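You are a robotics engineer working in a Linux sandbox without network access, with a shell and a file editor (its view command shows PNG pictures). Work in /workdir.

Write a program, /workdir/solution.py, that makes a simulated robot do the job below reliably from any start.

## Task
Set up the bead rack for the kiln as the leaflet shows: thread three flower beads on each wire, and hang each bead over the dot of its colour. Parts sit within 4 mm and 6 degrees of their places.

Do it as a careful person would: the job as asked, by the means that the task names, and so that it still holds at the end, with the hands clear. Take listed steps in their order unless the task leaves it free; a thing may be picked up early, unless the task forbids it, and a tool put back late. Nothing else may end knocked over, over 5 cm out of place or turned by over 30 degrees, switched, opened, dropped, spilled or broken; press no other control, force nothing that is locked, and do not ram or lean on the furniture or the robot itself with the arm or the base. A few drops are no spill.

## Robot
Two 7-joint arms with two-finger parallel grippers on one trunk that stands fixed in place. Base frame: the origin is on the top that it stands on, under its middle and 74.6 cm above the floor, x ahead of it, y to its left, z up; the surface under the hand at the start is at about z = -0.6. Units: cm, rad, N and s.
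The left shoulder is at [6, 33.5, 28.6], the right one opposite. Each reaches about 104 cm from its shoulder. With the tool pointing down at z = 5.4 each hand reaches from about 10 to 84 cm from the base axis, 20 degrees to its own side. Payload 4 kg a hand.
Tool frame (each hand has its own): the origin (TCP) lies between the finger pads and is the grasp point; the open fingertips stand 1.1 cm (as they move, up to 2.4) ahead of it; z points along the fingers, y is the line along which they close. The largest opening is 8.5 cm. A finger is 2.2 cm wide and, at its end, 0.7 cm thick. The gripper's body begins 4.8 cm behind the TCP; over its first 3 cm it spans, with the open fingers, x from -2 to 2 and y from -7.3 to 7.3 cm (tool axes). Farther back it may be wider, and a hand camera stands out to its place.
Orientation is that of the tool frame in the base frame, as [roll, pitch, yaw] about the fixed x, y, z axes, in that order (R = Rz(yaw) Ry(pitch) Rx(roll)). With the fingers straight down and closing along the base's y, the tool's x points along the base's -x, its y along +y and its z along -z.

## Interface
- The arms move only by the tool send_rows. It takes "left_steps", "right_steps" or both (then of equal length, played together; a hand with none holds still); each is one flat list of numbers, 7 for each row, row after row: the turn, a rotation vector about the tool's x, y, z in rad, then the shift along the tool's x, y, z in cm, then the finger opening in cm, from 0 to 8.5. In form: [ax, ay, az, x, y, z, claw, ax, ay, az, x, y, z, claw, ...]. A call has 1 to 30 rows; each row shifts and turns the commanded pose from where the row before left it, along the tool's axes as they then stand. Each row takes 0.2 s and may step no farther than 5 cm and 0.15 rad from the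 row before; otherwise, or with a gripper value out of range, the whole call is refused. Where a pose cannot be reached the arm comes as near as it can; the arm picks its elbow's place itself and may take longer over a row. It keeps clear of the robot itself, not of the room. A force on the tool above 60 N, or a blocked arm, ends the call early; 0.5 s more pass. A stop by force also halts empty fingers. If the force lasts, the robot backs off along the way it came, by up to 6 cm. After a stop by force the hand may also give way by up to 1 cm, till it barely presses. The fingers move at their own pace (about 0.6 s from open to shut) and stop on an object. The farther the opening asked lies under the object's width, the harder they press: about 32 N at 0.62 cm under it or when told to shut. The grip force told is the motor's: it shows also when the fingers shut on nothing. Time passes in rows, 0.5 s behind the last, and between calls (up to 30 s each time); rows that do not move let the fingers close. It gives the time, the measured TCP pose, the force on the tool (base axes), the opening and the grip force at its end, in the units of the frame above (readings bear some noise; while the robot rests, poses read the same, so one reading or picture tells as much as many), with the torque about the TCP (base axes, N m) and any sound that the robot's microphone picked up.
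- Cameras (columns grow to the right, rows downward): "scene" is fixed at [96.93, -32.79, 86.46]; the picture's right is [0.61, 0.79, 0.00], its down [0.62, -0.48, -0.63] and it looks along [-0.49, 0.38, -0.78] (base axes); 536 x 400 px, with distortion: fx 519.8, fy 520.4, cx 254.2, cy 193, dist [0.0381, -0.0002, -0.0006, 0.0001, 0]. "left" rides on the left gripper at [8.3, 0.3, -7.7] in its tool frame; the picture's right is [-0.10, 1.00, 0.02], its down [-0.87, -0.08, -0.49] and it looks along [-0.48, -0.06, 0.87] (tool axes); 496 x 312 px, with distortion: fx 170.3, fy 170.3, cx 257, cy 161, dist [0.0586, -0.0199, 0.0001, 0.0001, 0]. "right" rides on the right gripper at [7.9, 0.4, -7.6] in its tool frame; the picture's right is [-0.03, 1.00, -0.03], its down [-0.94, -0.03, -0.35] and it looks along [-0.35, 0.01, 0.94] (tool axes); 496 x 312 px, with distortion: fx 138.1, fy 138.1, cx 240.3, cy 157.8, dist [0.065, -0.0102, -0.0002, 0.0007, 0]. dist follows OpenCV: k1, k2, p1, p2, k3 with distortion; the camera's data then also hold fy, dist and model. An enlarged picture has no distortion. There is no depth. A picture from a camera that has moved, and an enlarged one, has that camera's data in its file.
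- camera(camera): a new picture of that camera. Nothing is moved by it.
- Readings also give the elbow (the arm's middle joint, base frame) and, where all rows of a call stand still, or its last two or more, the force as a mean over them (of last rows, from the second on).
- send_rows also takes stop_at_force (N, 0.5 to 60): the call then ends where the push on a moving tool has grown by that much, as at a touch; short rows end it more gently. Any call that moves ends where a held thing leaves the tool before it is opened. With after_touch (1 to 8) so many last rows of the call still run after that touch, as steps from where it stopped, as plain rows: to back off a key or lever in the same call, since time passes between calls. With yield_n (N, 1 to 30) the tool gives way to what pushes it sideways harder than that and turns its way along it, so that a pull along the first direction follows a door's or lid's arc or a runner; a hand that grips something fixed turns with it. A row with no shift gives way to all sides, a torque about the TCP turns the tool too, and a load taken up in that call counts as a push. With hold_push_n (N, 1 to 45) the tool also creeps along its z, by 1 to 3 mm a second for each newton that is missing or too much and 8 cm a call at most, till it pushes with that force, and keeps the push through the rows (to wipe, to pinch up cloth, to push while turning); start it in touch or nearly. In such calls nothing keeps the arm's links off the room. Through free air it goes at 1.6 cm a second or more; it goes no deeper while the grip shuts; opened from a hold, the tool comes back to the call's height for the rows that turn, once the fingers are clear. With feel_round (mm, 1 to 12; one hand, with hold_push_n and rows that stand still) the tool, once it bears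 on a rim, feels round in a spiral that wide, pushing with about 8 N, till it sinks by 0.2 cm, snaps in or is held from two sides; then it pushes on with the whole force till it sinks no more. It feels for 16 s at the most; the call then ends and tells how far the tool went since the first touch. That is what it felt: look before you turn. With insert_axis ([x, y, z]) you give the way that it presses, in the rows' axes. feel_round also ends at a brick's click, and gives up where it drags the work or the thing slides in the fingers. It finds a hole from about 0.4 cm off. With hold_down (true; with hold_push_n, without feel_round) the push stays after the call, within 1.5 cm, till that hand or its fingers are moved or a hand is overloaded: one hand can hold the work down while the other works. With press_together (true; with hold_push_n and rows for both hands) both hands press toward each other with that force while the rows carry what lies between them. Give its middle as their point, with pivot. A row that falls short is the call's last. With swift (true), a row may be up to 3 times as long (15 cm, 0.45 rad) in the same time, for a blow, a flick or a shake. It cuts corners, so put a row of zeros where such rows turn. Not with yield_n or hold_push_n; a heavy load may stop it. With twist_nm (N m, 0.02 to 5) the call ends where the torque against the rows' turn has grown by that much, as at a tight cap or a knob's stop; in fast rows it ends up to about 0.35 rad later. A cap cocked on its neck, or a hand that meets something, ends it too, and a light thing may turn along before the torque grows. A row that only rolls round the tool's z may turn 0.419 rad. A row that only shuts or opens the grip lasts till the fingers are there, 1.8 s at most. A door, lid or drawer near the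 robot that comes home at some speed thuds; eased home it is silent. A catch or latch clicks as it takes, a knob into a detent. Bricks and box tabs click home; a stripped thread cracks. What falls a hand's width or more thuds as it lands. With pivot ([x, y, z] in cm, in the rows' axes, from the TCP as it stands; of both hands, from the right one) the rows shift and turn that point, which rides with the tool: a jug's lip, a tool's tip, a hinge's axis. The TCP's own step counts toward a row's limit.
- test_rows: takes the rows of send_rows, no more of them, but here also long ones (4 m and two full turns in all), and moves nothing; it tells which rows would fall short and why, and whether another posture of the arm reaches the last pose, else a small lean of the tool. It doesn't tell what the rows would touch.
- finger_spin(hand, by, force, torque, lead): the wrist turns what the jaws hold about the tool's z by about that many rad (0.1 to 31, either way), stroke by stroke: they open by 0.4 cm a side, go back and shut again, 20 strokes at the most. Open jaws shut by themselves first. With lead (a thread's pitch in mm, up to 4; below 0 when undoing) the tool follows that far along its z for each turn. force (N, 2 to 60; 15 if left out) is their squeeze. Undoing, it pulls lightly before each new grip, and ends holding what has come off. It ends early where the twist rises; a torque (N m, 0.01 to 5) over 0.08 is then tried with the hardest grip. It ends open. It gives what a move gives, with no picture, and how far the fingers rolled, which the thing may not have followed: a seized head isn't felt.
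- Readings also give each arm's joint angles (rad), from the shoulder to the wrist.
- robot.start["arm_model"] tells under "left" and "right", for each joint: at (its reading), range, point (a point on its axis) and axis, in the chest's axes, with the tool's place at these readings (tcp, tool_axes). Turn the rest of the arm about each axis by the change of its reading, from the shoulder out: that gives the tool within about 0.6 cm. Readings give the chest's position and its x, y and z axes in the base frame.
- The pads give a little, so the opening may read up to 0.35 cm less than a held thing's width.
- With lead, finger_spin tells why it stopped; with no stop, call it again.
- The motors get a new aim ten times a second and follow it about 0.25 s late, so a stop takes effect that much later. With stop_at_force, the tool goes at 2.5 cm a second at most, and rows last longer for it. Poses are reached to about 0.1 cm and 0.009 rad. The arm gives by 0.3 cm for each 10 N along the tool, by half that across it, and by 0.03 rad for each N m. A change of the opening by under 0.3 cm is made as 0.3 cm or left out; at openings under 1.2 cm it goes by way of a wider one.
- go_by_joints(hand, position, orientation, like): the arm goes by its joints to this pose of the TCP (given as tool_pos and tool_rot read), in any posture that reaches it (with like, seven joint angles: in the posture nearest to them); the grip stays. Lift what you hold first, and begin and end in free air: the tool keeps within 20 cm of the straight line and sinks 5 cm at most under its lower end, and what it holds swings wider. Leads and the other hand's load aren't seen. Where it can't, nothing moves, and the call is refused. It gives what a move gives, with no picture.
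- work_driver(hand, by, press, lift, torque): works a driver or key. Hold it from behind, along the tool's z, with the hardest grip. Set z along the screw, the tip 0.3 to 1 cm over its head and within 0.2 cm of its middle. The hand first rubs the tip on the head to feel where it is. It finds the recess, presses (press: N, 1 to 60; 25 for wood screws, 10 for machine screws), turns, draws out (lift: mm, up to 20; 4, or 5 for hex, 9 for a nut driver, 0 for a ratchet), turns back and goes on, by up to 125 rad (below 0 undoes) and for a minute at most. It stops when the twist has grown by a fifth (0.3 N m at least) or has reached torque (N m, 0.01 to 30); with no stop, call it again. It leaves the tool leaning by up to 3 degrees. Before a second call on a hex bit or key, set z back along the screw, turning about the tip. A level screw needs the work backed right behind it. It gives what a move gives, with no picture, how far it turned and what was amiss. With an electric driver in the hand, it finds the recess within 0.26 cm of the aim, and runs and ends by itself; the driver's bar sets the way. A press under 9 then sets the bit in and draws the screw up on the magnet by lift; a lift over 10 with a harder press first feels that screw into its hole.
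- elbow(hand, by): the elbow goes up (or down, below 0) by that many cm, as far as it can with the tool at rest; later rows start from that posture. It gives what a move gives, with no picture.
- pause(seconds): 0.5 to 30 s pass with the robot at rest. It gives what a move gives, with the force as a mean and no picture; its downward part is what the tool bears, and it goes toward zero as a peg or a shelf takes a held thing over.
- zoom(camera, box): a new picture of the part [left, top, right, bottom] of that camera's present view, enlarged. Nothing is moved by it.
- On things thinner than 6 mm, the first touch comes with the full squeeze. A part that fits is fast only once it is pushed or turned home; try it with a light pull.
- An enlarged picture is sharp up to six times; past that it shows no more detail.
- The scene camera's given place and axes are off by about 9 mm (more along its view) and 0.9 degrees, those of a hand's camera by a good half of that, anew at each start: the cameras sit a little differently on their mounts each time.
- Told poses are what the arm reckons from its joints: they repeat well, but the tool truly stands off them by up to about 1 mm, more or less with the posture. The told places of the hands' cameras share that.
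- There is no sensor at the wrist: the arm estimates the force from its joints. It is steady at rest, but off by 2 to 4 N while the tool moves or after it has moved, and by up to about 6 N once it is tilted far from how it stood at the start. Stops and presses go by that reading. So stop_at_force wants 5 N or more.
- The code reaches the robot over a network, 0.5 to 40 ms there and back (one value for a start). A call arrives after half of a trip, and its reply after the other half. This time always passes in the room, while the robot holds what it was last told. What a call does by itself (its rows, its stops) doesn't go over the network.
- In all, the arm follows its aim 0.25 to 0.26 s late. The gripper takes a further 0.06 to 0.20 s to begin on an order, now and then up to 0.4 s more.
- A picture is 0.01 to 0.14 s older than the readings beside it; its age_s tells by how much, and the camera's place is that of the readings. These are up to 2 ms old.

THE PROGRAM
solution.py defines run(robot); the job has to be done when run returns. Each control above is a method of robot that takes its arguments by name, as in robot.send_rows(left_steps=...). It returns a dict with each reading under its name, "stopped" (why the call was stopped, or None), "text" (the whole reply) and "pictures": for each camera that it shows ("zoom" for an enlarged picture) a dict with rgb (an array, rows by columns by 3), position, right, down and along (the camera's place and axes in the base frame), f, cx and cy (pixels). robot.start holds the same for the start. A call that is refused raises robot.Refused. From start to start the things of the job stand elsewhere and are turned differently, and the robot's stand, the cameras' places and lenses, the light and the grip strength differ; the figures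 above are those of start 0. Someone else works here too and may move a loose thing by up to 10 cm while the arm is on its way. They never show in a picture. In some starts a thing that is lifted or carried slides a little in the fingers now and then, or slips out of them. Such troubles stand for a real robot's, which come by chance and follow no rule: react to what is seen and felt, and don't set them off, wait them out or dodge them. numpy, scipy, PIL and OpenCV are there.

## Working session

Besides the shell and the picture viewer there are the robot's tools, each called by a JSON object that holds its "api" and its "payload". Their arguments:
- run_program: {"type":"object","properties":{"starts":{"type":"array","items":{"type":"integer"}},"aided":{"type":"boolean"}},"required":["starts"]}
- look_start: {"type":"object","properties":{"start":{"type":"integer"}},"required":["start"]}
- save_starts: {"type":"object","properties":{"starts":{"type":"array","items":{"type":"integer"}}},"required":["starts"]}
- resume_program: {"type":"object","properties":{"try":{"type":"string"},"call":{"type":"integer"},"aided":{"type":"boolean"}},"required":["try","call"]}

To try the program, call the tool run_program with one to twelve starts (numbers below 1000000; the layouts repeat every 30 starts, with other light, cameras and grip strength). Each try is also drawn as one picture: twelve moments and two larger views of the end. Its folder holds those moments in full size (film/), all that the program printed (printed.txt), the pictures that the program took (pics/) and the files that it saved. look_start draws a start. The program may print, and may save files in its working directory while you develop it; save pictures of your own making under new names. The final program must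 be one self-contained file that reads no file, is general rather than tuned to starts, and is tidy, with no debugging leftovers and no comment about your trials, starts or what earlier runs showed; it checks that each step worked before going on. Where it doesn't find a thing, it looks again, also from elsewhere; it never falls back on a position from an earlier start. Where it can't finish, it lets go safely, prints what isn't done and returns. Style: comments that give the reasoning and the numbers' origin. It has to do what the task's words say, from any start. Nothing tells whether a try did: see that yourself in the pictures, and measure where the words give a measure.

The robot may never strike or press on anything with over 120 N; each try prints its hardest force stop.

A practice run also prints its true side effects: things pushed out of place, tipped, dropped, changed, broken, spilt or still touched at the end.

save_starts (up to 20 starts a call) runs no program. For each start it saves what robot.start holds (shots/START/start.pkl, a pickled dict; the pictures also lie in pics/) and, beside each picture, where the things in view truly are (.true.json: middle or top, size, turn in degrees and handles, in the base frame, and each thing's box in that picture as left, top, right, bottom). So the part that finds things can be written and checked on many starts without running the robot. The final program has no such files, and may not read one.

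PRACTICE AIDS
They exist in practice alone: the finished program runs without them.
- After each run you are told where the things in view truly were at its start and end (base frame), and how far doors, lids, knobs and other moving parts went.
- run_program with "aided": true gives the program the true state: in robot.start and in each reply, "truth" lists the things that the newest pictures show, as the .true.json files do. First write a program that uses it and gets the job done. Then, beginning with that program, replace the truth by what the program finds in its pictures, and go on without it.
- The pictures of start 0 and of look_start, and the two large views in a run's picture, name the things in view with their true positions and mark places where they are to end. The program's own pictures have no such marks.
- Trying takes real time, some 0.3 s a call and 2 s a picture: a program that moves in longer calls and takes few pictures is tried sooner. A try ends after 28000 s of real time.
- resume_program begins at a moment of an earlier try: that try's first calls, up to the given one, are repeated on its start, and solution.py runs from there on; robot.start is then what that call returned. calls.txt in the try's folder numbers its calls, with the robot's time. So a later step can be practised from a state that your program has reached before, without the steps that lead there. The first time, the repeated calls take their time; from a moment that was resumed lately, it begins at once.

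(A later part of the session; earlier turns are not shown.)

View /workdir/dev/v2.png

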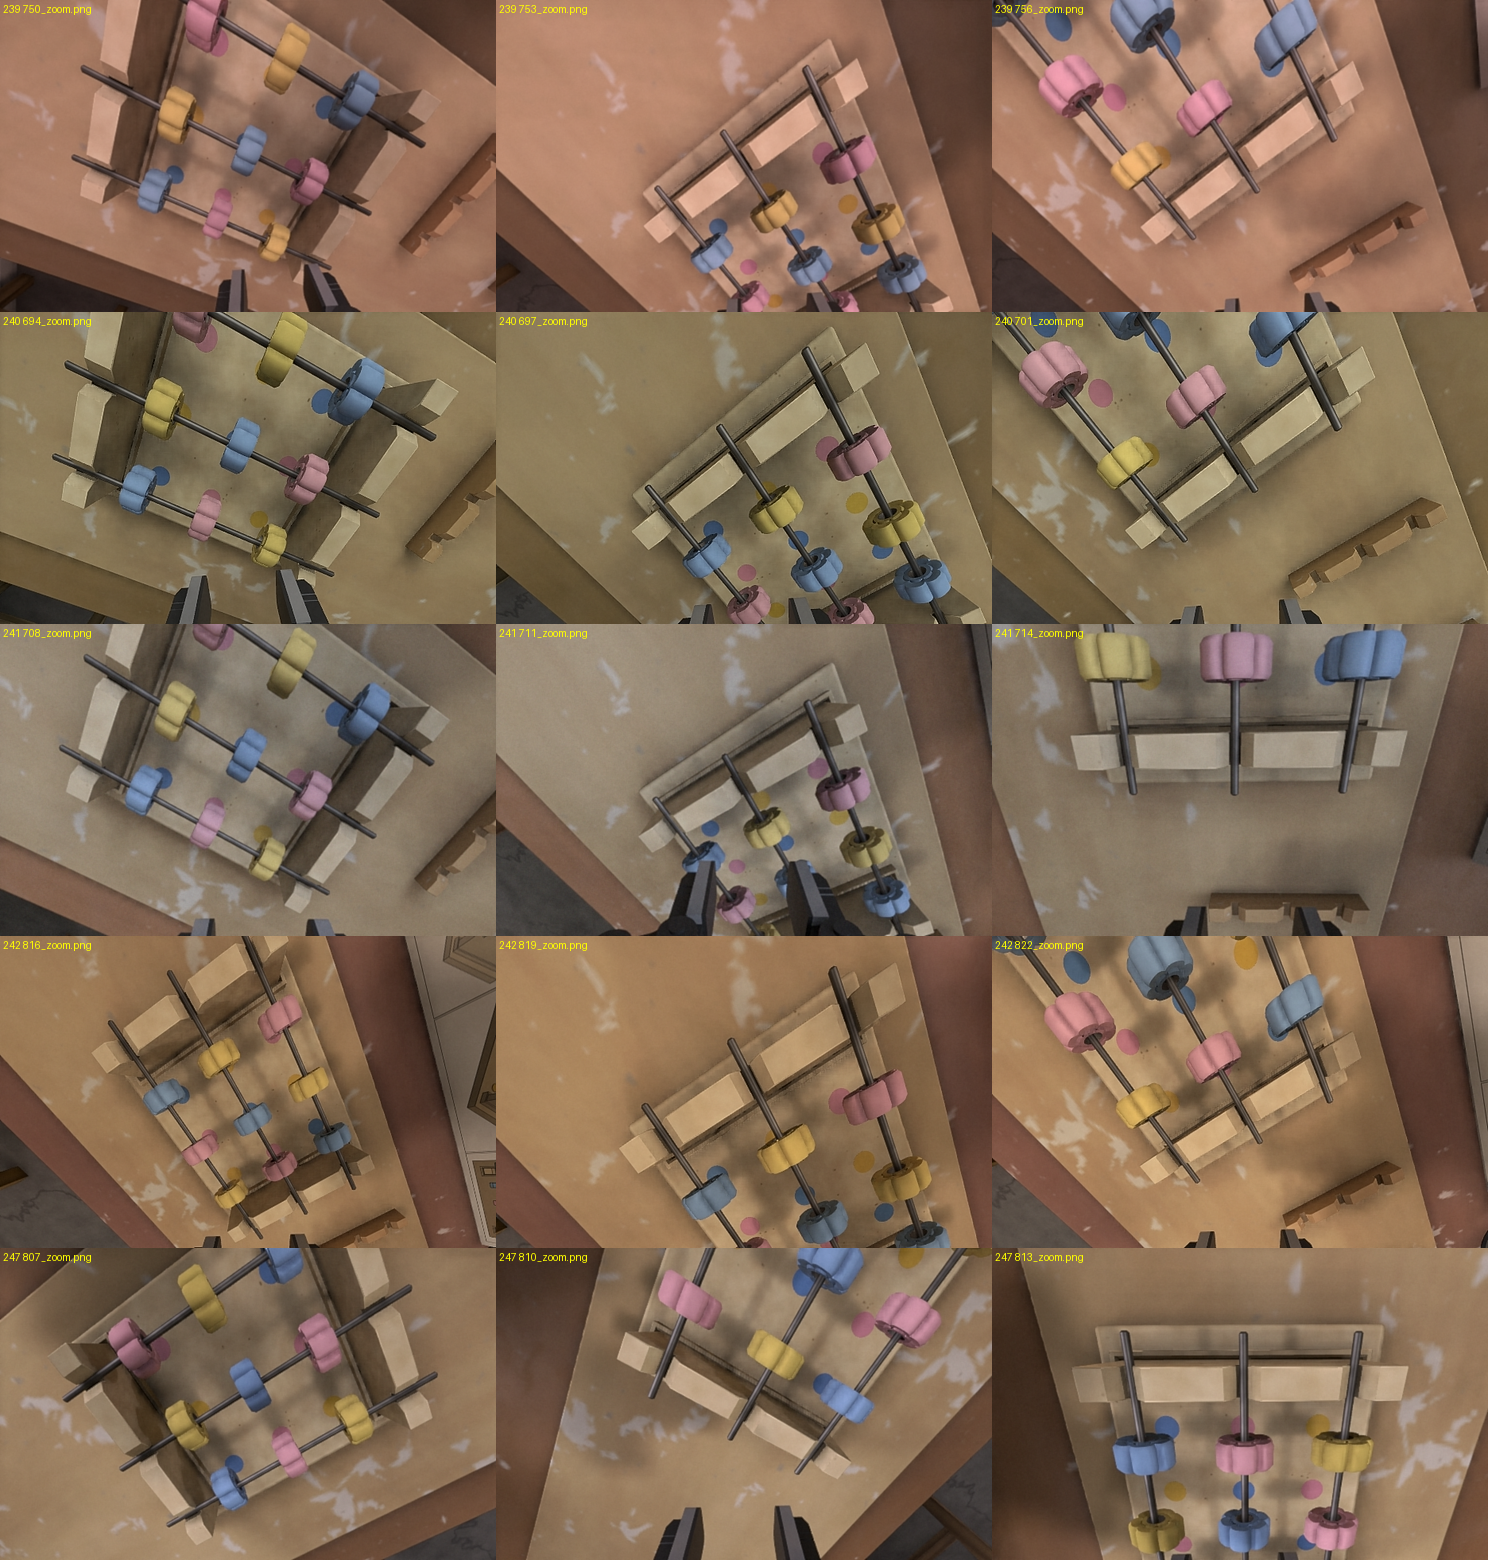

